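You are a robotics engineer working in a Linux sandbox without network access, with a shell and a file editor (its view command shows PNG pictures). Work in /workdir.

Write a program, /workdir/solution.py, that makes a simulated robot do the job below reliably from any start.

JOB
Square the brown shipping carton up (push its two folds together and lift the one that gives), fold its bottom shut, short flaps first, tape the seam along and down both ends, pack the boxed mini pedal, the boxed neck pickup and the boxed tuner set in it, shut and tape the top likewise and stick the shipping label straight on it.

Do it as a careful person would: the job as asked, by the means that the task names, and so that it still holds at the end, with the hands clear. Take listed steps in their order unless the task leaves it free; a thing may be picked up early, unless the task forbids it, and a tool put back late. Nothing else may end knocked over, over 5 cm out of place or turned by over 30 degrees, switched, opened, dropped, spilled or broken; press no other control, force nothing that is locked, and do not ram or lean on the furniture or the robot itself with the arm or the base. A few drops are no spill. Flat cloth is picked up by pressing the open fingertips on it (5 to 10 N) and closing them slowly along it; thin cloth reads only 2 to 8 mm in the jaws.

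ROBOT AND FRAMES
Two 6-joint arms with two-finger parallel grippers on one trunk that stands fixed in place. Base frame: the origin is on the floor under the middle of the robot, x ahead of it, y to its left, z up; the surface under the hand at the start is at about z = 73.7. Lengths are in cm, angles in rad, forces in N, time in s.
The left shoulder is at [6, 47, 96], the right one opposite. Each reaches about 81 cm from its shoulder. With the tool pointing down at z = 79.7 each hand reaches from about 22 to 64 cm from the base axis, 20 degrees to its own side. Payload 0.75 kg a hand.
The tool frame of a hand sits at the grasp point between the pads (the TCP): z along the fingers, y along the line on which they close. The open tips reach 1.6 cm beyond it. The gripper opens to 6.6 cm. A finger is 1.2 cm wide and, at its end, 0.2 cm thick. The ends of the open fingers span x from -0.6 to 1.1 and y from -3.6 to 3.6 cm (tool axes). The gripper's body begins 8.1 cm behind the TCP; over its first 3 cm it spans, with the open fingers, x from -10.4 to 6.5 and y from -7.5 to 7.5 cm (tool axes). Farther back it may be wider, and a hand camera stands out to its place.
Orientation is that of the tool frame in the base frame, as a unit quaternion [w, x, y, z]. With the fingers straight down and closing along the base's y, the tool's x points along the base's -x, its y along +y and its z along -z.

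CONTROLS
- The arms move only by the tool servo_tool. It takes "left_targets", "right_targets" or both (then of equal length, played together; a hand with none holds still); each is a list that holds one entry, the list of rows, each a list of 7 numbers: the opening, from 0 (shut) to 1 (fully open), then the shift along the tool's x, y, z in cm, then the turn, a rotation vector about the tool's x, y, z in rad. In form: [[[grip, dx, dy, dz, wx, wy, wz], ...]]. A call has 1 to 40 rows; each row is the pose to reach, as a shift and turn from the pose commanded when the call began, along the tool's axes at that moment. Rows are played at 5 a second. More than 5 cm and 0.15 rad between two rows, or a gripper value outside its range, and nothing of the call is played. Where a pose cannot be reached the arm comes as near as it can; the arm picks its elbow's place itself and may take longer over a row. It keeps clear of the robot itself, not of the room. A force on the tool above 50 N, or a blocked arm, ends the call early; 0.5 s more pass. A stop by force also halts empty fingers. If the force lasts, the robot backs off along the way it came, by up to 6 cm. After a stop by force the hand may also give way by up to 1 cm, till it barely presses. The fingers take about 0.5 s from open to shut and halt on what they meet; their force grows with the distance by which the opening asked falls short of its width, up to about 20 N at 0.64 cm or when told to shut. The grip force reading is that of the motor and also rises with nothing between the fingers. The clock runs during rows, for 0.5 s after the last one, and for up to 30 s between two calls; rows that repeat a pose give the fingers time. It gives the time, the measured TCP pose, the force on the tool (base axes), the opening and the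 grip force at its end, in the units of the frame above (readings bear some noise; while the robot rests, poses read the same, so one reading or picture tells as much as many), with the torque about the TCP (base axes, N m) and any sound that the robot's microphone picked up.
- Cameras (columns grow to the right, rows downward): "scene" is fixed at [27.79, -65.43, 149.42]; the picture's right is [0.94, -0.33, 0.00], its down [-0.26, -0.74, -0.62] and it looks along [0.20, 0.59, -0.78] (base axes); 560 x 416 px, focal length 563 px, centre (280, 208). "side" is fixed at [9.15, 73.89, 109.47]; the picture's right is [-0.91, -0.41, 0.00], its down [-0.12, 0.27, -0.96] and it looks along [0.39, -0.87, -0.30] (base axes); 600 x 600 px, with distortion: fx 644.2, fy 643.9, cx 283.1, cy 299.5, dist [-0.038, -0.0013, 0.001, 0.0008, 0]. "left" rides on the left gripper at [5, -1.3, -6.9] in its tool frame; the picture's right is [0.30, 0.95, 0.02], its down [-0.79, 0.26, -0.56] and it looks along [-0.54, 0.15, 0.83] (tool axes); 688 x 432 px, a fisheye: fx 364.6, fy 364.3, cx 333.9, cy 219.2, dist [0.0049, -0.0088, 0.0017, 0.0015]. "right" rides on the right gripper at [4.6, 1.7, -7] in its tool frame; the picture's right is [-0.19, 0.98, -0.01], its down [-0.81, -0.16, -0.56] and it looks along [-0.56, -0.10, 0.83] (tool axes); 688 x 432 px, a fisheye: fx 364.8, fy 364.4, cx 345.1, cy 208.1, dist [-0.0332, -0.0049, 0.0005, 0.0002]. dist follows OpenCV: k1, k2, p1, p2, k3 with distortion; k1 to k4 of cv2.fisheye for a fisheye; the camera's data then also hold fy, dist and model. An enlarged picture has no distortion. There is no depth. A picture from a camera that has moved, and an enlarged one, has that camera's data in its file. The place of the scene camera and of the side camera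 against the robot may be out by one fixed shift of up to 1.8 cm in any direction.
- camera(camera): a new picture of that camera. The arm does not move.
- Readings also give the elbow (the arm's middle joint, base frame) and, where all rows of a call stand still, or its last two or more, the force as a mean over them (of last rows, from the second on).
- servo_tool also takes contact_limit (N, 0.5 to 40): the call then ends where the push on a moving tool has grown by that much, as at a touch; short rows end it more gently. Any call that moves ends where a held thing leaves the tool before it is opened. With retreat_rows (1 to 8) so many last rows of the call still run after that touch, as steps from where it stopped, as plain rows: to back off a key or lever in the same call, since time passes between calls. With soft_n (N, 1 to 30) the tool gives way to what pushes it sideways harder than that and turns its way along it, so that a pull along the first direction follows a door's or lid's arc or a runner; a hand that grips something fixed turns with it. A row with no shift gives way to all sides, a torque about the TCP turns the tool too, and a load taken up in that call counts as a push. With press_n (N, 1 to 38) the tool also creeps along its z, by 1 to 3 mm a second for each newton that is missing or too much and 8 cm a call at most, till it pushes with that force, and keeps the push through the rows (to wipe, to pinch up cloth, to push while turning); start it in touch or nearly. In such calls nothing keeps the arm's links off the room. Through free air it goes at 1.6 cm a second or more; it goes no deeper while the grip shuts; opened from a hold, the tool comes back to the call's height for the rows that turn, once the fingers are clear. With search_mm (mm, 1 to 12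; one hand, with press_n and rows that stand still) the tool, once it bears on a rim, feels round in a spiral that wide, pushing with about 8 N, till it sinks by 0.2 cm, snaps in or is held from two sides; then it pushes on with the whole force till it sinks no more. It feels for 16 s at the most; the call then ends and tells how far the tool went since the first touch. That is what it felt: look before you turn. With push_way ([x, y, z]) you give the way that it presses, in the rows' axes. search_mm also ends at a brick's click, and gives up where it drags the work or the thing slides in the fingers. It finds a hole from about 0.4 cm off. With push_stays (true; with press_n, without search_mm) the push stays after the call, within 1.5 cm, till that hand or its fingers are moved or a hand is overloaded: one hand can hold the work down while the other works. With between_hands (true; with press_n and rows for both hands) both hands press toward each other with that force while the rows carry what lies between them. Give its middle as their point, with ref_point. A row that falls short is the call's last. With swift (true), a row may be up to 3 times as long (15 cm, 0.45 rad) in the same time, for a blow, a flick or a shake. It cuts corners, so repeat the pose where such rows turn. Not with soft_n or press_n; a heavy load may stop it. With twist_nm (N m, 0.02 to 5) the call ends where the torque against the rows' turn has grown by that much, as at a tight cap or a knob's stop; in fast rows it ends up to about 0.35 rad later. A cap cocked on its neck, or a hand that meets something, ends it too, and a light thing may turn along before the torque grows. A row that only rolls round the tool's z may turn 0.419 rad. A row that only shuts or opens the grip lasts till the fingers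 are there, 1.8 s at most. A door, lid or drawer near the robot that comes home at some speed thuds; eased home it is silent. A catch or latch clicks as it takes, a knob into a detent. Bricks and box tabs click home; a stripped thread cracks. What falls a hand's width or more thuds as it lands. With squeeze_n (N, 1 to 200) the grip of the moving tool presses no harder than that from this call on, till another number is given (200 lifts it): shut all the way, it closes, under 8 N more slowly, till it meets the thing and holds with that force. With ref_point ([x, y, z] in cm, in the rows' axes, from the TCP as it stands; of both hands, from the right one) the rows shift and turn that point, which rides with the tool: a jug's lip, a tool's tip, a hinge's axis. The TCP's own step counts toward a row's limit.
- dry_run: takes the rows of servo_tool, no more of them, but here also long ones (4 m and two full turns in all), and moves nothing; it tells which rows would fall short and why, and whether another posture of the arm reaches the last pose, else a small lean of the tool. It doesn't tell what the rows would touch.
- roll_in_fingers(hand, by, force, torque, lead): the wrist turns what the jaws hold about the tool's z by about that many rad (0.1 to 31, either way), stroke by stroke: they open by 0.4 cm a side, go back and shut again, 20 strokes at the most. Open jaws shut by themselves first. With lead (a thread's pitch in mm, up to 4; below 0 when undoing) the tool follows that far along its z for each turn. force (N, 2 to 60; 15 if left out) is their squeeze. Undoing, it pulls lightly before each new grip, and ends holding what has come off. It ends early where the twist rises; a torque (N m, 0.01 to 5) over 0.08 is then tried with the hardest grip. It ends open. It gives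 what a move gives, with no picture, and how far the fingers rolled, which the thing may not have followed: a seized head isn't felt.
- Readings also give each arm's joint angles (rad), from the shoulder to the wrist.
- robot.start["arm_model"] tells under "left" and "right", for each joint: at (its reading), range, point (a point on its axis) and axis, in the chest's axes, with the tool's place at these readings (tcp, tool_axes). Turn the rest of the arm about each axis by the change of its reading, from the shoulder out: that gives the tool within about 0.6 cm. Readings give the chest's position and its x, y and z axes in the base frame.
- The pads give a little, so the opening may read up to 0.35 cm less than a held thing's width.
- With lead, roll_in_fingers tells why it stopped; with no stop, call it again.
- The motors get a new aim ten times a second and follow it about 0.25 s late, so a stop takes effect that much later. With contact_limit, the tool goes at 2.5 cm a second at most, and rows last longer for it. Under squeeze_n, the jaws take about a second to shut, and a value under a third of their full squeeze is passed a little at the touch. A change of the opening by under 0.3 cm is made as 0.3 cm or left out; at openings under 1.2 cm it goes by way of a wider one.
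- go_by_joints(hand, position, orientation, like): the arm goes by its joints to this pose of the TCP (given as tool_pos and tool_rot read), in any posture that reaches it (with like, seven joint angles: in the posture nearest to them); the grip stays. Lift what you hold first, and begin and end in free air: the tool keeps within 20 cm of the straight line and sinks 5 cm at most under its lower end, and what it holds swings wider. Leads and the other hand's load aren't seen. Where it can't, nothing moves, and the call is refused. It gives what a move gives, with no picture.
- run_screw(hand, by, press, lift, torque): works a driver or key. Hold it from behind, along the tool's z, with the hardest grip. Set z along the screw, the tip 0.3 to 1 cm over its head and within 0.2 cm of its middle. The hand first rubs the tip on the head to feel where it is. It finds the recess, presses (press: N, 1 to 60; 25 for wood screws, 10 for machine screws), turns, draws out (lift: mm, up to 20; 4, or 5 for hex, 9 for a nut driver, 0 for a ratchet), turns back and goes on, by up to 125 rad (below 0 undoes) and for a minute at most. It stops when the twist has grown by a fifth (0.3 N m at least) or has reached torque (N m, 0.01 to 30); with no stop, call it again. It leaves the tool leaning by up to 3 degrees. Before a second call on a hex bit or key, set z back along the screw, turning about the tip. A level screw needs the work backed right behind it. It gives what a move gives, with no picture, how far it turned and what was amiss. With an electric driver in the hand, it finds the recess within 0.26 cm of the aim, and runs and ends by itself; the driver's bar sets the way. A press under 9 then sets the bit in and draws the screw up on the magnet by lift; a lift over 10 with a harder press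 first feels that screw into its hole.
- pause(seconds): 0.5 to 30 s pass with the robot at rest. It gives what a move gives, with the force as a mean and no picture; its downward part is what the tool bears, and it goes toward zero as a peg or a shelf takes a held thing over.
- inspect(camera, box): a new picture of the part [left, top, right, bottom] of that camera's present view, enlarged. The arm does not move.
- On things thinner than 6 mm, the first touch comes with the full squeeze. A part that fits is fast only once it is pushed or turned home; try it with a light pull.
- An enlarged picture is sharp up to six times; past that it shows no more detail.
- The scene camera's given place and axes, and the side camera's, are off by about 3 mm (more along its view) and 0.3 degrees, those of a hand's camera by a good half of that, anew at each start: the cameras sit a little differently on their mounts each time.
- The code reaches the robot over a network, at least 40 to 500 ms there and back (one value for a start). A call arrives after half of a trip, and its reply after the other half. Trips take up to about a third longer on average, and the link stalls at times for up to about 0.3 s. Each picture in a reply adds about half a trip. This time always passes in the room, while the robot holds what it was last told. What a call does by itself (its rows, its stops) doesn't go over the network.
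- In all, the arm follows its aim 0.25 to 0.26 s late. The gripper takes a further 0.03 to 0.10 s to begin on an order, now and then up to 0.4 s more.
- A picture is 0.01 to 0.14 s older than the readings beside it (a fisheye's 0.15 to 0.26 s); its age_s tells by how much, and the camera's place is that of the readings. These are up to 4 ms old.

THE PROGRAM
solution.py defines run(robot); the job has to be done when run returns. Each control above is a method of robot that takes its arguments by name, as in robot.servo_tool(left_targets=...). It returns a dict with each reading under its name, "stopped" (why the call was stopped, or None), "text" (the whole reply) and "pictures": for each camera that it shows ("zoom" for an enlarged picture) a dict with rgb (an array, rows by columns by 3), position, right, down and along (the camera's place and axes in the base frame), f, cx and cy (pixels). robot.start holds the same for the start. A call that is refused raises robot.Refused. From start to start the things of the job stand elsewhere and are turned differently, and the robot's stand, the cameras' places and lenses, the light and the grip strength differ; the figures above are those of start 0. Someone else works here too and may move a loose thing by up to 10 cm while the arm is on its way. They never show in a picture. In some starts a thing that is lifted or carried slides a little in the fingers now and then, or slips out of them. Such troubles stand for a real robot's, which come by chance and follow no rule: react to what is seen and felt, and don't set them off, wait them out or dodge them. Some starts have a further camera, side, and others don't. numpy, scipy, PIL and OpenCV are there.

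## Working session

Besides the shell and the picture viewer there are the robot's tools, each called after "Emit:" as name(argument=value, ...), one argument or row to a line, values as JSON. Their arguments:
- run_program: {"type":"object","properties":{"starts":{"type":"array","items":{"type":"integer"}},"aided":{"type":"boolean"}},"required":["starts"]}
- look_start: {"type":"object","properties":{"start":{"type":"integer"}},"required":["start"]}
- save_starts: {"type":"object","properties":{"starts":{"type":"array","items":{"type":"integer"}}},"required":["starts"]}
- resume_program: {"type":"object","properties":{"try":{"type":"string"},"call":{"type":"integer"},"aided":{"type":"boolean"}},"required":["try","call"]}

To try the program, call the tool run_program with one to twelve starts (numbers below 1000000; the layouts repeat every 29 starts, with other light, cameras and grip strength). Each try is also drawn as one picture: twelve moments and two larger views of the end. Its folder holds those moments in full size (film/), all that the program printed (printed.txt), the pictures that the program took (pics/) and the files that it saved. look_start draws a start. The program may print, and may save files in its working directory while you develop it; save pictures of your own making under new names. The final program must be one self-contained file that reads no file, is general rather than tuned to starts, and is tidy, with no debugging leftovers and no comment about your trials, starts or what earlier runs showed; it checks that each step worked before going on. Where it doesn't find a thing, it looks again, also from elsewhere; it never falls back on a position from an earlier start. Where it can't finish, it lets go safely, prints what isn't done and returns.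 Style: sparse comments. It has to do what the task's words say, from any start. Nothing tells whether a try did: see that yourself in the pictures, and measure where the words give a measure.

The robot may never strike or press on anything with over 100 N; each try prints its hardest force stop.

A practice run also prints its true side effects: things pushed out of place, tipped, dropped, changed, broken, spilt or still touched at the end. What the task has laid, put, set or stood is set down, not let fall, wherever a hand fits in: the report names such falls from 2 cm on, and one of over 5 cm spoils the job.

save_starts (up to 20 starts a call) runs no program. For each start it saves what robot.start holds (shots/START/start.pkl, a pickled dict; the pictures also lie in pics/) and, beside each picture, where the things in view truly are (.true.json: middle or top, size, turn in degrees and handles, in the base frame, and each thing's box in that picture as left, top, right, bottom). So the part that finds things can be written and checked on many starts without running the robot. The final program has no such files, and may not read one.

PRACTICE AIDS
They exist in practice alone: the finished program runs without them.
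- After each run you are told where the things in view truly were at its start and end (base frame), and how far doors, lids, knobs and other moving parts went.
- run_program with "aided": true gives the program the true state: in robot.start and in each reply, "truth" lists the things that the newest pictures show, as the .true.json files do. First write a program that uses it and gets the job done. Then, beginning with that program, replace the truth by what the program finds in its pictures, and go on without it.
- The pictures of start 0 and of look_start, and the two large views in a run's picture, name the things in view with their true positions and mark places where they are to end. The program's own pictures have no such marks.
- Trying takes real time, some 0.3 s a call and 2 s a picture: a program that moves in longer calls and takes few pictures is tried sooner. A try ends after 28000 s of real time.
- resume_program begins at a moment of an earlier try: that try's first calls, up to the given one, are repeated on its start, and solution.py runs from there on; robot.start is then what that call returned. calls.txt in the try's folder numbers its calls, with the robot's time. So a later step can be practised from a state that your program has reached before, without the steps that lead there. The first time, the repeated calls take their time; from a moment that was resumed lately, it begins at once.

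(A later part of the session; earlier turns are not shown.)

```bash
cd /workdir && sed -n 1,460p src/f_job.py
```

```text
# ---------------------------------------------------------------- the job

HANGING = Rz(-PI / 2) @ Ry(PI / 2 + 0.17)  # canted, so that a push on the roller keeps the handle against the hand
CARRIED = vec(50, -34, 31, -1.9, PI / 2)
JAWS = 6.6
PACKING_GRASP = (0.43, 0, -0.5)
ANY_GRASP = sorted(product(np.arange(0, 0.71, 0.1), (0, -0.2, 0.2), (-0.5, -2, 1.5, -3.3, 3)),
                   key=lambda grasp: np.abs(grasp) @ (1, 4, 0.25))


def hinged(hinge, degrees, radius, lift):
    """A point over a flap that is folded inward from upright: its distance from the middle, and its height."""
    a = rad(degrees)
    return vec(hinge - radius * np.sin(a) + lift * np.cos(a), radius * np.cos(a) + lift * np.sin(a))


class Job(Bench):
    HOME, PACKING, SHELF, TAPING_YAW = vec(41, -6), vec(38, -3), vec(42, 24), -0.42

    def __init__(self, robot):
        super().__init__(robot)
        self.floor, self.held_gun, self.trim, self.nip_angle = {}, None, np.zeros(3), 0.0

    def steps(self):
        return [("finding the things", self.survey), ("making room", self.clear_bench),
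                ("squaring the carton up", self.square_up), ("folding the bottom shut", self.fold_shut),
                ("taping the bottom", self.seal), ("turning the carton over", self.turn_over),
                ("packing the three boxes", self.pack), ("folding the top shut", self.fold_shut),
                ("taping the top", self.seal), ("sticking the label on", self.stick_label)]

    def achieve(self, action, check=None, tries=3):
        """Repeats an action till it runs through, or, given a check, till that shows it has worked."""
        reason = "it did not come out right"
        for _ in range(tries):
            try:
                action()
                if not check:
                    return
            except Failed as trouble:
                reason = str(trouble)
                print("Setback:", reason)
                self.withdraw()
            if check and check():
                return
        raise Failed(reason)

    def withdraw(self):
        """Backs both hands off the work and puts back what they still hold."""
        for arm in self.arms:
            if arm.gap < 1:
                arm.unload()
        self.move({arm: Goal(arm.aim.p - 3 * arm.aim.R[:, 2] + UP, push=NO_PUSH) for arm in self.arms}, 6.0)
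        if self.left.origin:
            self.set_down(self.left.origin)
        if self.right.origin:
            self.put_gun_back()
        elif self.right.bend < 0:
            self.unflip()

    def let_go(self, arm, rise, grip=1.0):
        arm.unload()
        self.move({arm: Goal(grip=grip, push=NO_PUSH)}, hold=2)
        self.move({arm: Goal(arm.aim.p + rise * UP)}, 10.0)

    def rest(self):
        self.travel(self.both(lambda s: Goal(vec(30, 34 * s, self.table + 32), pointing(-0.5 * s, 0), 1.0)))

    def feel(self, goals, depth=2.0):
        """Lowers the fingertips from their goals till they touch; gives the height that each arm reads there."""
        heights, lags = {}, {arm: [] for arm in goals}
        for step in np.arange(0, depth, 0.2):
            moving = [arm for arm in goals if arm not in heights]
            self.move({arm: goals[arm]._replace(p=goals[arm].p - step * UP) for arm in moving}, 3.0)
            for arm in moving:
                lags[arm].append(arm.lag[2])
                if arm.lag[2] < min(max(lags[arm][-4:]) - 0.3, -0.25):
                    heights[arm] = arm.tip[2]
            if len(heights) == len(goals):
                return {arm: heights[arm] for arm in goals}
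        raise Failed("the fingers felt nothing")

    # ------------------------------------------------------------ the three boxes

    def box_grasp(self, name, packing, frame=None):
        """The first grasp across a box, by tilt, sideways lean and place along it, that the left hand has room for."""
        frame, size = frame or self.boxes[name], self.sizes[name]
        blocks = [(self.spot(self.label.at(3.2, 0, 0), self.label.yaw), FEEDER),
                  (self.spot(self.label.p, self.label.yaw), LABEL + FEEDER * UP)]
        blocks += [(self.spot(box.p, box.yaw), self.sizes[other] - 1.3) for other, box in self.boxes.items() if other != name]
        if self.posture:
            blocks.append((self.carton, vec(2 * END, 2 * SIDE, WALL + FLAP)))
        elif packing:
            blocks.append((self.spot(self.PACKING), vec(2 * SIDE, 2 * END, WALL + FLAP) + 2))

        def ease(goal):
            return min(self.left.ease(goal, 9), 0.1 * hand_room(goal, blocks) - 0.03)

        for tilt, sideways, along in [PACKING_GRASP] if packing else ANY_GRASP:
            goal = max((tip_at(frame.p + R @ vec(along, 0, size[2] / 2 - 2.4), R @ Rx(sideways) @ pointing(0, tilt), 1.0)
                        for R in (frame.R, frame.R @ Rz(PI))), key=ease)
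            if ease(goal) > (0.06 if packing and not self.posture else 0.02):
                return goal

    def take_box(self, name, packing):
        """Lifts a box; gives its frame in the tool's axes."""
        arm, size = self.left, self.sizes[name]
        shape, goal = box_shape(size), self.box_grasp(name, packing)
        if not goal:
            raise Failed(f"the {name} is out of reach")
        frame = self.confirm(name, arm, goal.shifted(5 * UP), shape, self.boxes[name])
        frame, trim = self.spot(frame.p, frame.yaw, size[2] / 2), arm.lag
        goal = Goal(*frame.then(self.boxes[name].relative(goal.frame))).shifted(trim)
        self.move({arm: goal.shifted(1.4 * UP)}, 6.0)
        if arm.lag[2] < trim[2] - 0.5 or not self.move({arm: goal}, 6.0):
            raise Failed(f"a finger landed on the {name}")
        self.move({arm: Goal(grip=0.0)}, hold=4, squeeze_n=14)
        if abs(arm.gap - size[1]) > 0.7:
            self.let_go(arm, 5)
            raise Failed(f"the fingers missed the {name}")
        up = unit(UP @ arm.now.R * (1, 0, 1))
        held = Frame(arm.now.frame.local(frame.p) * (1, 0, 1), np.c_[np.cross(Y, up), Y, up])
        arm.weight, arm.load, arm.origin = 1.5, held.world(shape.lines[:, 0]), goal
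        self.move({arm: goal.shifted(7 * UP)}, 8.0, hold=2)
        return self.see_held(name, arm, [self.look(arm)], shape, held, 0.02)

    @staticmethod
    def holding(frame, held, push=NO_PUSH):
        """The goal that brings a held thing to a frame."""
        R = frame.R @ held.R.T
        return Goal(frame.p - R @ held.p, R, None, push)

    def set_down(self, goal):
        self.travel({self.left: goal.shifted(2.5 * UP)})
        self.move({self.left: goal}, 4.0)
        self.let_go(self.left, 6)

    def needed_room(self):
        """Points of the bench that the carton and the hands are going to pass over."""
        turning = [self.spot(self.HOME, a).at(r, 0, 0) for a in np.arange(0, 2 * PI, 0.1) for r in (5, 10, 14, 17.5)]
        room = [turning, self.spot(self.PACKING).world(outline(-SIDE - 1, SIDE + 1, -END, END + 1))]
        if not self.posture:
            board = level_grid(np.linspace(-14, 14, 15), np.linspace(-29, 12, 15), 0.0).reshape(-1, 3)
            room += [self.between(self.carton, self.opening_place(), u).world(np.r_[board, outline(-2.5, 2.5, 12, 16.5)])
                     for u in (0.5, 0.75, 1)]
        return np.concatenate(room)

    def in_the_way(self, name):
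        room = gaps_to(self.boxes[name], self.sizes[name], self.needed_room()).min()
        return room < 0.7 or (not self.box_grasp(name, True) and self.box_grasp(name, False))

    def clear_bench(self):
        for name in sorted(BOXES, key=lambda name: -self.boxes[name].p[0]):
            if self.in_the_way(name):
                self.achieve(lambda: self.park(name), tries=4)

    def neighbours(self, name):
        """Points of the things that a box must not be set on or pushed against."""
        points = [box_shape(self.sizes[other]).placed(box).points() for other, box in self.boxes.items() if other != name]
        carton = outline(-END, END, -SIDE, SIDE) if self.posture else outline(-12, 12, -28, 11)
        return np.concatenate([self.label.world(FEEDER_OUTLINE), self.carton.world(carton), *points])

    def rake(self, name):
        """Presses the fingertips on a box that cannot be grasped, and slides it to where it can."""
        def press(frame, z, force):
            return tip_at(self.spot(frame.p, 0, size[2] + z).p, arm.upright(start.p), 0.0, -force * UP)

        def cost(path):
            pushed = sum((gaps_to(frame, size, others) < 0.3).sum() for frame in path)
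            return len(path) + pushed + 0.1 * norm(path[-1].p[:2] - self.SHELF)

        arm, start, size = self.left, self.boxes[name], self.sizes[name]
        others = np.concatenate([self.neighbours(name)] + 20 * [self.label.world(FEEDER_OUTLINE)])
        paths = [[Frame(start.p + d * Rz(heading) @ X, start.R) for d in range(2, reach, 2)]
                 for reach, heading in product((7, 11, 15, 19), np.arange(0, 2 * PI, 0.3))]
        for *_, before, end in sorted(paths, key=cost):
            if self.edge.local(end.p)[0] > 3 and self.box_grasp(name, False, before) and self.box_grasp(name, False, end):
                self.travel({arm: press(start, 2, 0)})
                self.move({arm: [press(start, 0.4, 0), press(start, 0.1, 5), press(end, 0.1, 5), press(end, 4, 0)]}, 4.0)
                self.boxes[name] = end
                return

    def park(self, name):
        """Moves a box to a bare part of the bench from where it is easy to pack."""
        self.see_box(name)
        if not self.box_grasp(name, False):
            self.rake(name)
            self.see_box(name)
        size, taken = self.sizes[name], np.r_[self.needed_room(), self.neighbours(name)]

        def cost(place):
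            overhang = 1 - self.edge.local(place.world(rectangle(-0.5, 0.5, -0.5, 0.5) * size))[:, 0].min()
            crowding = 2.5 - gaps_to(place, size, taken).min(), 0.8 - gaps_to(place, size, self.clutter).min(), overhang
            return np.clip(crowding, 0, 9) @ (10, 40, 10) + 0.05 * norm(place.p[:2] - self.SHELF)

        places = sorted((self.spot((x, y), yaw, size[2] / 2) for x in range(24, 64) for y in range(16, 50, 2)
                         for yaw in np.arange(-2.0, 1.2, 0.22)), key=cost)
        held = self.take_box(name, False)
        for place in places[:600]:
            goal = self.holding(place, held)
            if self.left.ease(goal, 6) > 0.03 and self.box_grasp(name, True, place):
                self.set_down(goal)
                self.boxes[name] = place
                return
        raise Failed(f"there is no room for the {name}")

    def stow(self, name, turn, route):
        """Takes a box into the carton; the route gives its middle's distance across the carton, and its height."""
        def at(y, z):
            return self.holding(Frame(self.carton.at(0, y, z), self.carton.R @ turn), held)

        arm = self.left
        if name == "mini pedal":
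            self.shove()
        self.ready_to_pack()
        self.see_box(name)
        if gaps_to(self.carton, vec(LONG, SHORT), self.boxes[name].p) == 0:
            return
        if not self.box_grasp(name, True):
            self.park(name)
            self.see_box(name)
        held, shape = self.take_box(name, True), box_shape(self.sizes[name])
        if not self.carton_unmoved(self.right):
            raise Failed("the carton has moved")
        held = self.see_held(name, arm, self.glance({arm: at(*route[0])}), shape, held, 0.02)
        self.move({arm: [at(*step) for step in route[:3]]}, 8.0)
        self.move({arm: [at(*step).shifted(arm.lag) for step in route[3:]]}, 4.0)
        seated = arm.now.frame.then(self.see_held(name, arm, [self.look(arm)], shape, held, 0.02))
        if self.carton.local(seated.p)[2] > route[-1][1] + 1:
            self.move({arm: [at(*step) for step in route[2::-1]]}, 8.0)
            raise Failed(f"the {name} did not go all the way in")
        arm.unload()
        self.move({arm: Goal(grip=min(1.0, (self.sizes[name][1] + 1) / JAWS))}, hold=2)
        self.move({arm: [Goal(arm.aim.p + 3 * self.carton.R @ turn @ UP), at(route[2][0], 23)]}, 8.0)
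        self.boxes[name] = self.carton

    def ready_to_pack(self):
        self.see_carton((UPRIGHT, OPEN, self.carton.yaw))
        self.position(self.PACKING, -PI / 2, 2)

    def shove(self):
        """Pushes the first box up against the near wall, which the right hand backs from outside."""
        def inside(y, z, force=0.0):
            R = self.carton.R @ Rx(0.08 * y) @ pointing(0, 0.3)
            return tip_at(self.carton.at(0, y, z), R, 0.0, -force * self.carton.R[:, 1], PAD)

        def outside(x, gap, force=0.0):
            R = self.carton.R @ pointing(PI / 2, 0.72)
            return tip_at(self.carton.at(x, -SIDE - gap, 9.3), R, 1.0, force * self.carton.R[:, 1])

        left, right = self.arms
        self.ready_to_pack()
        self.travel({left: inside(-0.7, 8), right: outside(16, 2)})
        self.move({left: [inside(-0.7, 2.8), inside(-1.4, 2.8), inside(-1.6, 2.8), inside(-3.7, 2.8, 2.5), inside(-2.4, 3.5)],
                   right: [outside(16, 2), outside(2, 2), outside(2, 0.5), outside(2, 0.3, 2.5), outside(2, 2), outside(16, 2)]}, 6.0)
        self.move({left: inside(-2.4, 22)}, 10.0)

    def pack(self):
        """The boxes go in the middle, where they leave room to bend the short flaps down."""
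        def put(name, turn, *route):
            self.achieve(lambda: self.stow(name, turn, route), tries=5)

        put("neck pickup", Rx(-0.4), (-4, 24), (-4, 15), (-4, 9), (-4.5, 6), (-4.5, 3.4))
        put("mini pedal", Rz(PI / 2), (1.5, 23), (1.5, 19), (2.7, 15), (2.7, 8), (3.7, 7.5), (3.2, 7.5), (3.2, 2.4))
        put("tuner set", Rz(PI / 2), (1.5, 23), (1.5, 19), (2.3, 15), (2.3, 6.4))
        self.see_carton((UPRIGHT, OPEN, -PI / 2))

    # ------------------------------------------------------------ squaring up

    def opening_place(self):
        """A place for the flat carton that is near the robot, where the arms push hardest."""
        others = np.concatenate([self.gun.world(GUN_OUTLINE), self.label.world(FEEDER_OUTLINE)])

        def cost(place):
            x, y = np.concatenate([self.between(self.carton, place, u).local(others) for u in (0.33, 0.66, 1)]).T[:2]
            fingers = np.minimum(4 - np.abs(x), 27 - np.abs(y + 8.5))
            board = np.minimum(15 - np.abs(x), 22 - np.abs(y + 8.5))
            return place.p[0] + 0.3 * place.p[1] + 15 * abs(place.yaw) + np.maximum(fingers, board).clip(0).sum()

        return min((self.spot((x, y), yaw) for x in range(36, 44, 2) for y in range(-12, 4)
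                    for yaw in (-0.15, 0, 0.15)), key=cost)

    def drag(self, flat, target):
        """Presses both hands on the flat carton and slides it."""
        def press(u, z, force):
            places = self.both(lambda s: self.between(flat, target, u).at(0, 9 * s, z - 0.2 * s))
            return {arm: tip_at(p, arm.upright(p), 0.0, -force * UP) for arm, p in places.items()}

        self.travel(press(0, 3, 0))
        self.follow([press(0, 1.2, 0)] + [press(u, 1.1, 3) for u in np.linspace(0, 1, 5)] + [press(1, 4, 0)], 6.0)
        self.carton = target

    def poke(self, arm, frame, y, z, force=(0, 0), tilt=0.3):
        """The goal for the edge of the shut fingertips, used like a chisel on a fold."""
        p, R = frame.at(0, y, z + self.floor[arm]), frame.R @ Rx(-arm.side * tilt)
        forward = np.clip((norm(p + 21.6 * R[:, 2] - arm.shoulder) - 56.5) / 13, 0, 0.4)
        return tip_at(p, R @ pointing(0, forward), 0.0, frame.R @ vec(0, *force), vec(0, -0.2 * arm.side, 1.6))

    def folds(self, frame, angle, force=0.0, slack=0.0):
        """Goals for both hands on the two folds of the carton when it has opened by an angle."""
        lean = np.interp(angle, [55, 93], [0.3, 0.76])
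        y, z = -LONG / 2 - SHORT * np.cos(rad(angle)), BOARD + SHORT * np.sin(rad(angle))
        push = force * unit(vec(LONG / 2 - y, -z))
        return {self.left: self.poke(self.left, frame, LONG / 2 + slack, 0.3, (-push[0], 0), lean),
                self.right: self.poke(self.right, frame, y - slack, z, push, min(lean, 0.55))}

    def seat_on_folds(self, flat, nudge):
        """Sets the fingertips level with the two creases; a little higher or lower, the carton stays flat."""
        def beside(z):
            return {self.left: self.poke(self.left, flat, 13.3, z), self.right: self.poke(self.right, flat, -30.3, z)}

        self.floor = dict.fromkeys(self.arms, 0.0)
        self.travel(beside(2))
        felt = self.feel(beside(0.7))
        if max(abs(z - self.table) for z in felt.values()) > 0.65:
            return False
        for (arm, z), extra in zip(felt.items(), nudge):
            self.floor[arm] = z - self.table - 0.06 - 0.6 * abs(arm.aim.R[2, 0]) + extra
        wanted = self.folds(flat, 2)
        for _ in range(4):
            self.follow([self.folds(flat, 2, slack=1.2), self.folds(flat, 2, slack=0.3), self.folds(flat, 2, 3)], 2.5)
            errors = {arm: wanted[arm].p[2] - arm.now.p[2] for arm in self.arms}
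            if max(map(abs, errors.values())) < 0.08:
                break
            self.move(self.folds(flat, 2, slack=1.0), 2.5)
            self.floor = {arm: self.floor[arm] + np.clip(errors[arm], -0.3, 0.3) for arm in self.arms}
        return abs(self.span() - 41.35) < 0.7

    def span(self):
        return norm(self.left.tip - self.right.tip)

    def open_tube(self):
        """Pushes the two folds together and lifts the right one; gives the carton's frame."""
        for nudge in ((0, 0), (-0.08, 0.08), (0.06, 0.1), (0, -0.1), (-0.1, 0), (0.1, 0), (0, 0.18), (0, 0)):
            flat, place = self.see_flat(), self.opening_place()
            if norm(flat.p - place.p) + 15 * abs(flat.yaw - place.yaw) > 3:
                self.drag(flat, place)
                flat = self.see_flat()
            if self.seat_on_folds(flat, nudge):
                self.follow([self.folds(self.between(flat, place, u), 2, 5) for u in np.linspace(0, 1, 4)], 6.0)
                self.carton, flat, most = place, place, 640 / (place.p[0] - 6 + 29 * abs(place.yaw))
                steps = ((9, 7), (9, 13), (11, most), (20, 9), (35, 6))
                if (all(self.move(self.folds(flat, *step), 3.5) and self.span() > 38.6 for step in steps)
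                        and self.span() < 40.2):
                    return flat
                self.follow([self.folds(flat, 6, 4), self.folds(flat, 2, 3)], 5.0)
            self.move(self.folds(flat, 2, slack=1.5), 4.0)
        raise Failed("the carton would not open")

    def erect(self):
        """Opens the carton and bends the tube past square, so that it stays when it springs back."""
        flat = self.open_tube()
        home = self.spot((36, max(self.gun.world(GUN_OUTLINE)[:, 1].max() + 17, -17)))
        self.follow([self.folds(flat, angle, 6) for angle in (45, 55)]
                    + [self.folds(home, angle, 6) for angle in (55, 68, 80, 93)], 6.0)

        def corner(angle, force):
            return self.poke(self.right, home, -LONG / 2 - SHORT * np.cos(rad(angle)),
                             BOARD + SHORT * np.sin(rad(angle)), (0, -force), 0.45)

        self.move({self.right: corner(96, 15)}, 4.0)
        self.move({self.left: [self.poke(self.left, home, y, z, tilt=0.76)
                               for y, z in ((12.7, 0.6), (15, 8), (28, 16))]}, 10.0)
        self.move({self.right: [corner(*step) for step in ((103, 14), (111, 12), (120, 10), (128, 9), (135, 9))]},
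                  6.0, hold=25)
        self.move({self.right: [corner(angle, 5) for angle in (130, 118, 106, 95, 87)]}, 6.0)
        self.move({self.right: [self.poke(self.right, home, y, z, tilt=0.55) for y, z in ((-13.5, 19.5), (-20, 24))]}, 8.0)
        self.carton, self.posture = home, LYING

    def square_up(self):
        def stands():
            self.see_carton((LYING, OPEN, 0), (INVERTED, OPEN, -PI / 2))
            return self.posture == INVERTED

        self.achieve(self.erect)
        self.see_carton((LYING, OPEN, 0))
        self.achieve(self.stand_up, stands)

    # ------------------------------------------------------------ turning the carton

    def clasp(self, frame, roll, half, force=0.0):
        """Goals for two open hands that hold the carton between their fingertips, which grip only if set square."""
        tilt = PI / 2 - 0.12 * np.cos(roll)
        return self.both(lambda s: tip_at(frame.at(0, s * half, 0), frame.R @ Ry(roll) @ pointing(-s * PI / 2, tilt),
                                          0.7, -s * force * frame.R[:, 1]))

    def carry_carton(self, route, half):
        """Clasps the carton and takes it along a route of frames, midway between the hands, and rolls."""
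        self.travel(self.clasp(*route[0], half + 3))
        self.follow([self.clasp(*route[0], half + gap, force) for gap, force in ((0.3, 0), (0, 7))], 6.0)
        for part, speed in ((route[1:-1], 8.0), (route[-1:], 4.0)):
            if abs(self.span() - 2 * half) > 1.2 or not self.follow([self.clasp(*step, half, 7) for step in part], speed):
                raise Failed("the hands did not hold the carton")
        self.move({arm: [Goal(push=NO_PUSH), Goal(arm.aim.p - 3 * arm.aim.R[:, 2])] for arm in self.arms}, 6.0)

    def tumble(self, start, end, half, rolls):
        """Gives the carton a quarter turn just above the bench."""
        route = []
        for u in np.linspace(0, 1, 7):
            height = (vec(start.p[2], end.p[2]) - self.table) @ vec(np.cos(u * PI / 2), np.sin(u * PI / 2))
            frame = self.between(start, end, u)
            route.append((self.spot(frame.p, frame.yaw, height + 1.8), np.interp(u, [0, 1], rolls)))
        self.carry_carton([(start, rolls[0]), *route, (end, rolls[1])], half)

    def stand_up(self):
        """Stands the lying tube on its top flaps."""
        self.tumble(self.spot(self.carton.p, self.carton.yaw, SIDE + 2),
                    self.spot(self.HOME + (2, 0), 0, FLAP + WALL / 2), END, (0, PI / 2))
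        self.carton, self.posture, self.flaps = self.spot(self.HOME, -PI / 2), INVERTED, OPEN

    def quarter_turn(self):
        """Turns the carton from its top flaps onto an end, or from there onto its taped bottom."""
        if self.posture == INVERTED:
            self.tumble(self.spot(self.carton.p, self.carton.yaw, 14.5), self.spot(self.HOME - (3, 0), 0, END),
                        SIDE, (PI / 2, 0))
            self.carton, self.posture, self.flaps = self.spot(self.HOME - (7.5, 0)), ON_END, OPEN
        else:
            self.tumble(self.spot(self.carton.at(9.45, 0, 0), self.carton.yaw, 14), self.spot(self.HOME - (3, 0), 0, 9.45),
                        SIDE, (PI / 2, 0))
            self.carton, self.posture = self.spot(self.HOME), UPRIGHT

    def turn_over(self):
        def upright():
            self.see_carton((INVERTED, SHUT, 0), (ON_END, OPEN, 0), (UPRIGHT, OPEN, 0))
            return self.posture == UPRIGHT

        self.achieve(self.quarter_turn, upright, tries=5)

    def swivel(self, target):
        """Pinches the upright long flap on the right and slides the carton to the target."""
        def pinch(u, rise, grip):
            frame = self.between(start, target, u)
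            return Goal(frame.at(0, y, self.rim + rise), frame.R @ DOWN, grip, NO_PUSH)

        start, y = self.carton, -hinged(SIDE - BOARD / 2, np.clip(self.flaps[3], -20, 20), 6, 0)[0]
        self.travel({self.right: pinch(0, 12.5, 0.8)})
        self.move({self.right: pinch(0, 5.5, 0.8)}, 8.0)
        self.move({self.right: Goal(grip=0.0)}, hold=3, squeeze_n=200)
        self.move({self.right: [pinch(u, 5.7, 0.0) for u in np.linspace(0, 1, 13)]}, 8.0)
        self.let_go(self.right, 7.5, 0.6)
        self.carton = target

    def slide(self, target):
        """Sets the open hands round two opposite corners of the carton and slides it to the target."""
        def fork(u, gap):
            frame = self.between(start, target, u)
            return self.both(lambda s: tip_at(frame.world(s * corner * vec(END + gap, SIDE + gap, 0) + height * UP),
                                              frame.R @ pointing(np.arctan2(*-s * corner[1::-1]), 1.0), 0.7))

        start, height = self.carton, min(self.rim - 2, FLAP + 1.7)
        corner = max((vec(x, y, 0) for x, y in product((-1, 1), repeat=2)),
                     key=lambda corner: self.between(start, target, 0.5).R @ corner @ (-1, 2, 0))
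        self.travel(fork(0, 1.5))
        self.follow([fork(0, -1), *(fork(u, -1.6) for u in np.linspace(0, 1, 6)), fork(1, 1.5)], 6.0)
        self.carton = target

    def position(self, xy, yaw, tolerance=1.5):
        """Brings the standing carton to a place, unless it is near enough."""
        def near():
            return norm(self.carton.p - target.p) < tolerance and abs(wrap(self.carton.yaw - yaw)) < tolerance / 14
```

```bash
cd /workdir && sed -n 461,900p src/f_job.py
```

```text
        def shift():
            floppy, askew = self.posture == INVERTED and self.flaps[0] < 45, abs(wrap(self.carton.yaw - yaw)) > 0.6
            (self.swivel if self.flaps[3] < 20 and (floppy or askew) else self.slide)(target)

        target = self.spot(xy, yaw)
        if not near():
            self.achieve(shift, lambda: self.see_carton((self.posture, self.flaps, yaw)) and near(), tries=4)

    # ------------------------------------------------------------ flaps

    def crease(self, bend, angles):
        """Leads both hands through the angles, each pushing as hard as its flap needs; tells if they got through."""
        forces = vec(3.5, 3.5)
        self.travel(bend(0, off=4))
        self.follow([bend(0), bend(2, 2)], 6.0)
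        for goals in (bend(angle, 1.0) for angle in angles):
            for _ in range(4):
                self.move({arm: goal._replace(push=force * goal.push)
                           for (arm, goal), force in zip(goals.items(), forces)}, 6.0)
                behind = vec(*[arm.lag @ goal.push for arm, goal in goals.items()])
                forces = np.clip(forces + 1.3 * behind, 1.5, 9)
                if behind.max() < 0.6:
                    break
            else:
                return False
        return True

    def fold_short_flaps(self):
        """Bends the short flaps far past level, since they spring back; square fingertips keep the carton square."""
        top = self.spot(self.carton.p, self.carton.yaw + PI / 2, self.rim - BOARD)

        def bend(angle, force=0.0, off=0.0):
            y, z = hinged(END - BOARD / 2 + off, angle, 6.3, np.interp(angle, [60, 90], [0.2, 0.5]))
            tilt = np.interp(angle, [0, 60, 125, 160], [PI / 2, 0.52, 0.5, 0.25])
            return self.both(lambda s: tip_at(top.at(0, s * y, z), top.R @ pointing(-s * PI / 2, tilt), 0.9,
                                              -force * top.R @ vec(0, s * np.cos(rad(angle)), np.sin(rad(angle)))))

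        if self.crease(bend, (15, 30, 45, 60, 78, 95, 110, 125, 140)):
            self.move(bend(155, 4), 6.0, hold=25)
            self.follow([bend(angle) for angle in (140, 125, 105, 85)], 10.0)
        self.follow([bend(60), bend(30, off=2)], 10.0)

    def fold_long_flaps(self):
        """Folds both long flaps at once, so that the carton does not slide."""
        top = self.spot(self.carton.p, self.carton.yaw, self.rim)

        def bend(angle, force=0.0, off=0.0):
            y, z = hinged(SIDE - BOARD / 2 + off, angle, 6, np.interp(angle, [0, 90], [0.5, 0.9]))
            return self.both(lambda s: tip_at(top.at(0, s * y, z), top.R @ pointing(-s * PI / 2, 1.1), 0.5,
                                              -force * top.R @ vec(0, s * np.cos(rad(angle)), np.sin(rad(angle)))))

        if self.crease(bend, (15, 30, 45, 60, 75)):
            self.move(bend(88, 4.5), 6.0, hold=20)
        self.move({arm: arm.aim.above(top.p[2] + FLAP + 2) for arm in self.arms}, 10.0)

    def fold_shut(self):
        def short_flaps_down():
            self.see_carton((self.posture, HALF_SHUT, -PI / 2))
            return min(self.flaps[::2]) > 79

        def long_flaps_down():
            self.see_carton((self.posture, FOLDED, self.carton.yaw))
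            return min(self.flaps[1::2]) > enough.pop()

        def fold():
            if max(self.flaps[1::2]) < 20:
                self.position(self.HOME, -PI / 2, 6)
                self.achieve(self.fold_short_flaps, short_flaps_down)
            self.position(self.HOME, self.TAPING_YAW)
            self.fold_long_flaps()

        enough = [33, 39, 42]
        self.achieve(fold, long_flaps_down, len(enough))

    # ------------------------------------------------------------ tape

    def gun_goal(self, attitude):
        """The goal for an attitude of the gun: its handle's place, its heading and its dip."""
        x, y, z, heading, dip = attitude
        R = Rz(heading) @ Ry(dip)
        return self.holding(Frame(vec(x, y, self.table + z) - R @ HANDLE, R), self.held_gun)

    def gun_route(self):
        """From where the gun lies to where it hangs; it is nose-heavy, so its nose stays low till it is steep."""
        def eased(attitude):
            goals = [self.gun_goal(attitude - vec(0, 0, 0, 0, less)) for less in np.arange(0, 0.8, 0.05)]
            return max(goals, key=lambda goal: min(0.15, self.right.ease(goal, 3)))

        x, y, _ = self.gun.world(HANDLE)
        rising = [(x, y, z, self.gun.yaw, dip) for z, dip in ((7, 0.33), (11, 0.55), (14.6, 0.8), (17.2, 1.05))]
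        swinging = np.linspace((x, y, 23, self.gun.yaw, 1.05), CARRIED, 7)
        return [eased(attitude) for attitude in (*rising, *swinging)]

    def take_gun(self):
        """Lifts the gun by its handle, about which it may swing down a little."""
        def grasp():
            return tip_at(self.gun.world(HANDLE + (0.2, 0, -1.75)), self.gun.R @ pointing(0, 0.22), 0.7, tip=PAD)

        arm, self.trim = self.right, np.zeros(3)
        self.see_gun()
        gun = self.confirm("tape gun", arm, grasp().shifted(7 * UP), GUN_SHAPE, self.gun)
        self.gun = self.spot(gun.p, gun.yaw, 3.05)
        self.move({arm: grasp().shifted(arm.lag)}, 6.0)
        self.move({arm: Goal(grip=0.0)}, hold=4, squeeze_n=200)
        if abs(arm.gap - 1.8) > 0.7:
            self.let_go(arm, 8)
            raise Failed("the fingers missed the tape gun's handle")
        self.held_gun = Frame(np.zeros(3), Ry(0.33)).then(arm.now.frame.relative(self.gun))
        arm.weight, arm.balance, arm.origin = 4.0, vec(-8, 0, 1), grasp()
        arm.load = self.held_gun.world(GUN_SHAPE.lines[:, 0])
        self.move({arm: self.gun_route()}, 10.0)
        if arm.gap < 1:
            raise Failed("the tape gun slipped out of the fingers")
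        self.travel({arm: self.rolling(6, 9, 0)})
        self.see_held_gun(self.gun_views())
        if self.held_gun.local(PAD)[2] > -1.3 or arm.ease(self.rolling(END + 2, 1.5, 0)) < -0.1:
            raise Failed("the tape gun has slid in the fingers")

    def unflip(self):
        """Takes the right hand up and to its own side, with the wrist bent the usual way."""
        arm = self.right
        self.move({arm: arm.aim.above(self.safe_height(arm, arm.aim.frame))})
        self.body.sweep(arm, arm.solve(*self.gun_goal(CARRIED + (0, 0, self.rim - 7, 0, 0)).frame))

    def put_gun_back(self):
        arm = self.right
        self.unflip()
        self.move({arm: [goal.shifted(2.7 * UP) for goal in self.gun_route()[::-1]]}, 10.0)
        self.move({arm: Goal(*arm.origin.frame)}, 6.0)
        self.let_go(arm, 10, 0.8)

    def gun_views(self):
        target = self.right.now.frame.then(self.held_gun).at(9, -3, 0)
        return [self.glance({self.left: gaze(target, self.left.bearing(target) + turn, tilt, 33)})[0]
                for turn, tilt in ((-0.65, 1.2), (0.1, 0.9))]

    def see_held_gun(self, views):
        arm = self.right
        self.held_gun = self.see_held("tape gun", arm, views, GUN_SHAPE, self.held_gun, 0.08)
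        arm.contact, arm.balance = self.held_gun.world(ROLLER), self.held_gun.at(2, 0, 0)

    @property
    def top(self):
        return self.spot(self.carton.p, self.carton.yaw, self.rim + BOARD)

    def rolling(self, x, z, lean, force=(0, 0), sway=0.0):
        """The goal that has the gun's roller at x and z in the plane of the seam."""
        top = self.top
        R = top.R @ Rx(-sway) @ Ry(-lean) @ HANGING
        return self.holding(Frame(top.world(self.trim + (x, 0, z)) - R @ ROLLER, R), self.held_gun,
                            top.R @ vec(force[0], 0, force[1]))

    def roll(self, *steps, speed=4.0):
        """Leads the roller through the steps, and trims away what the arm gives."""
        arm, (x, z, *_), self.body.heard = self.right, steps[-1], ""
        if not self.move({arm: [self.rolling(*step) for step in steps]}, speed):
            raise Failed("the tape gun was held up")
        error = vec(x, 0, z) - self.top.local(arm.now.frame.world(arm.contact))
        self.trim = np.clip(self.trim + 0.6 * error, -1.5, 1.5) * (0, 1, z < 0)

    def land(self, x, z, lean, force):
        self.trim = np.zeros(3)
        self.roll((x, z, lean), (x, z, lean, force))

    def hold_carton(self, x, y, azimuth, tilt, grip):
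        R = self.top.R @ pointing(azimuth, tilt)
        self.travel({self.left: tip_at(self.top.at(x, y, 7), R, grip)})
        self.move({self.left: [tip_at(self.top.at(x, y, z), R, grip, -force * UP)
                               for z, force in ((1.0, 4), (0.8 * np.sin(tilt), 12))]}, 5.0)

    def release_carton(self):
        self.move({self.left: [Goal(self.left.aim.p + self.top.R @ way, push=NO_PUSH) for way in ((0, 0, 3), (0, 8, 7))]}, 10.0)

    def take_bearings(self):
        """The gun has play between the fingers; the left hand looks where it now is, and takes hold again."""
        self.release_carton()
        views = self.gun_views()
        self.see_held_gun(views)
        self.track_shut_carton(views)
        self.hold_carton(2, 4.5, -1.0, 0.55, 0.6)

    def flip_wrist(self, x):
        """Leans the gun on through the pose in which the wrist is straight, with the roller just above the seam."""
        def crook(angles):
            q = arm.solve(*self.rolling(x, z, angles[0], sway=angles[1]).frame)
            return q[4] * vec(np.cos(q[3]), np.sin(q[3]))

        arm, z = self.right, ROLLER_RADIUS + 0.7
        lean, sway = least_squares(crook, [0.25, 0.0]).x
        self.roll((x, z, lean - 0.3), (x, z, lean - 0.25, (0, 0), sway), (x, z, lean - 0.15, (0, 0), sway))
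        self.body.sweep(arm, arm.solve(*self.rolling(x, z, lean + 0.15, sway=sway).frame, bend=-1))
        self.roll((x, z, lean + 0.25, (0, 0), sway), (x, z, 0.6))

    def tape_far_end(self):
        """Starts the strip low on the far wall and takes it up and over the edge."""
        r, wall = ROLLER_RADIUS, END + ROLLER_RADIUS
        self.hold_carton(-3, 0, -0.3, 0.6, 1.0)
        self.track_shut_carton([self.look(self.left)])
        self.roll((END, 3.5, 0), (wall + 1.5, 1.5, 0), (wall + 1, -4.6, -0.1), speed=8.0)
        self.land(wall - 2.4, -4.6, -0.1, (-5, 0))
        for z in (-2.7, -0.8):
            self.roll((wall - 2.4, z, -0.1, (-5, 1)))
        self.roll((wall - 0.5, -0.8, -0.1), (wall - 0.5, r + 1.3, 0), (END - 2, r + 1.3, 0))

    def tape_seam(self):
        """Rolls along the seam; where no tape is heard to leave the roll, the gun has swung aside."""
        r = ROLLER_RADIUS
        self.see_held_gun([self.look(self.left), self.look("scene")])
        self.land(END - 1.1, r, 0, (0, -8))
        for x in (8, 3.5):
            self.roll((x, r, 0, (-1, -8)))
        self.hold_carton(6, 5, -1.3, 1.1, 0.4)
        for x in (-1, -7):
            self.roll((x, r, 0, (-1, -8)))
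        self.flip_wrist(-7)
        for force in (6, 5, 8):
            self.take_bearings()
            self.roll((-6, r + 0.7, 0.6))
            self.land(-6, r, 0.6, (0, -force))
            self.roll((0.9 - END, r, 0.6, (-0.5, -force)))
            if "rip" in self.body.heard:
                return
            self.roll((0.9 - END, r + 1.5, 0.6), (-7, r + 1, 0.6))

    def tape_near_end(self):
        """Takes the strip over the edge and down the near wall; a first touch takes up the gun's play."""
        r, wall = ROLLER_RADIUS, END + ROLLER_RADIUS
        self.roll((0.9 - END, r + 1, 0.6), (-END, r + 1, 1.1), (-wall - 0.7, r, 1.1), (-wall - 0.7, -0.6, 1.1))
        self.roll((1.5 - wall, -0.6, 1.1, (3.5, 0)))
        for force in (4.5, 5.5, 6.5):
            self.roll((0.5 - wall, -0.6, 1.1))
            self.take_bearings()
            self.roll((-wall - 0.5, -0.5, 1.1))
            self.land(1 - wall, -0.5, 1.1, (force, 0))
            for z in (-2.2, -4.3):
                self.roll((1 - wall, z, 1.1, (force, -1)))
            if "rip" in self.body.heard:
                return

    def cut_tape(self):
        """Tilts the gun till its blade snaps the strip."""
        wall = END + ROLLER_RADIUS
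        for lean in (0.9, 0.8, 0.7, 0.6):
            self.roll((0.5 - wall, -4.2, lean, (6, 0)))
            if "snap" in self.body.heard:
                break
        self.roll((-wall - 1, -3.5, 0.8), (-wall - 2, 4, 0.8))
        self.release_carton()
        self.move({self.left: Goal(self.left.aim.p + vec(0, 10, 4)), self.right: self.rolling(-12, 8, 0.7)})

    def taped(self):
        """Whether tape runs along the seam and down both ends."""
        views = self.see_carton((self.posture, SHUT, self.TAPING_YAW))
        self.flaps = FOLDED
        if find(views, TAPE_SHAPE, self.top, 1.6, 0.1).support < 0.15:
            return False
        far, near = (Frame(self.carton.at(x, 0, self.rim), self.carton.R) for x in (END, -END))
        legs = np.zeros(2)
        for turn, tilt in ((-0.1, 0), (0.05, -0.15), (0, 0.2)):
            if legs.min() < 3.3:
                views = self.glance({self.right: gaze(far.p - 4 * UP, 1.95 + turn, 0.9 + tilt, 26),
                                     self.left: gaze(near.p - 4 * UP, -0.9 - turn, 0.6 + tilt, 26)})
                legs = np.maximum(legs, [*map(tape_leg, views, (far, near))])
        return legs.min() >= 3.3

    def seal(self):
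        def run_strip():
            self.position(self.HOME, self.TAPING_YAW)
            self.achieve(self.take_gun, tries=4)
            if not self.carton_unmoved(self.left):
                raise Failed("the carton has moved")
            self.tape_far_end()
            self.tape_seam()
            self.tape_near_end()
            self.cut_tape()
            self.put_gun_back()

        self.achieve(run_strip, self.taped)

    # ------------------------------------------------------------ label

    def nip(self, label, x, z, grip=0.0, pitch=0.3):
        """The goal for the left fingertips, one above the other, on the near end of the label."""
        R = label.R @ pointing(self.nip_angle, PI / 2 - pitch, -PI / 2)
        return tip_at(label.at(-4.2, 0, z) + x * unit(R[:, 2] * (1, 1, 0)), R, grip, tip=PAD)

    def take_label(self):
        """Draws the label off the feeder by the end that stands out."""
        def comfort(angle):
            self.nip_angle = angle
            goals = self.nip(self.label, 0, 0), self.nip(self.label, -4, 1)
            room = min(hand_room(goal, [(self.carton, vec(2 * END, 2 * SIDE, WALL + 1))]) for goal in goals)
            return min(0.15, 0.05 * room, *(arm.ease(goal, 8) for goal in goals)) - 0.05 * abs(angle)

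        arm = self.left
        self.see_label()
        self.nip_angle = max(np.arange(-0.8, 0.3, 0.1), key=comfort)
        self.confirm("label", arm, self.nip(self.label, -4, 4, 0.5), FEEDER_SHAPE, self.label)
        self.move({arm: [self.nip(self.label, x, z, 0.5) for x, z in ((-4, 1), (0, -0.2))]}, 5.0)
        self.move({arm: Goal(grip=0.0)}, hold=4, squeeze_n=200)
        self.move({arm: [self.nip(self.label, x, z) for x, z in ((-0.5, 2), (-1.8, 5), (-6, 13))]}, 6.0)

    def label_place(self):
        return self.spot(self.carton.at(0, 4.1, 0), self.carton.yaw, self.rim + BOARD / 2)

    def aim_label(self):
        """Holds the label over the carton; gives its place, corrected for any slip between the fingers."""
        if not self.carton_unmoved(self.right):
            self.see_carton((UPRIGHT, SHUT, self.TAPING_YAW), arms=[self.right])
        self.travel({self.left: self.nip(self.label_place(), 1.2, 9)})
        views = [self.glance({self.right: gaze(self.label_place().at(0, 0, 4), azimuth, 0.8, 36)})[0] for azimuth in (1.6, 1.0)]
        held = self.nip(level(np.zeros(4)), 0, 0, pitch=0).frame.relative(level(np.zeros(4)))
        slip = self.see_held("label", self.left, views, drooping_label(), held, 0.05).relative(held)
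        slipped = norm(slip.p[:2]) > 0.8 or abs(slip.yaw) > 0.05
        return self.label_place().then(level(slipped * vec(*slip.p[:2], 0, slip.yaw)))

    def lay_label(self):
        """The left hand lays the label along the left top flap, and the right hand presses it on."""
        def dab(x):
            R = place.R @ pointing(PI / 2, 0.45)
            return [tip_at(place.at(x, 0, z), R, 0.55, -force * UP) for z, force in ((2.5, 0), (0.5, 0), (0.4, 6), (2.5, 0))]

        left, right = self.arms
        self.take_label()
        aim, place = self.aim_label(), self.label_place()
        self.move({left: [self.nip(aim, x, z, 0.0, pitch)
                          for x, z, pitch in ((1.2, 9, 0.3), (1.2, 4.5, 0.3), (0.5, 3, 0.35), (0.1, 1.2, 0.45))]}, 4.0)
        self.travel({right: dab(2.5)[0]})
        self.move({right: dab(2.5)[:3]}, 4.0)
        self.move({left: self.nip(aim, 0.1, 1.8, 0.2, 0.45)}, 4.0, hold=2)
        self.move({left: [self.nip(aim, x, z, 0.2, 0.45) for x, z in ((-4, 2), (-10, 8))]}, 5.0)
        self.move({right: dab(2.5)[3:] + [goal for x in (-3.8, 0, 4.2) for goal in dab(x)]}, 6.0)
        self.let_go(right, 8)

    def stick_label(self):
        def labelled():
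            views = self.see_carton((UPRIGHT, SHUT, self.TAPING_YAW))
            return find(views, LABEL_SHAPE, self.label_place(), 6, 0.1).support > 0.25

        self.achieve(self.lay_label, labelled)


def run(robot):
    job = Job(robot)
    steps = job.steps()
    try:
        while steps:
            steps[0][1]()
            steps.pop(0)
    except (Failed, robot.Refused) as trouble:
        print(f"Gave up, because {trouble}. Not done:", ", ".join(name for name, _ in steps))
    for wind_up in [job.withdraw] * bool(steps) + [job.rest]:
        try:
            wind_up()
        except (Failed, robot.Refused) as trouble:
            print("The hands may not be clear:", trouble)
```

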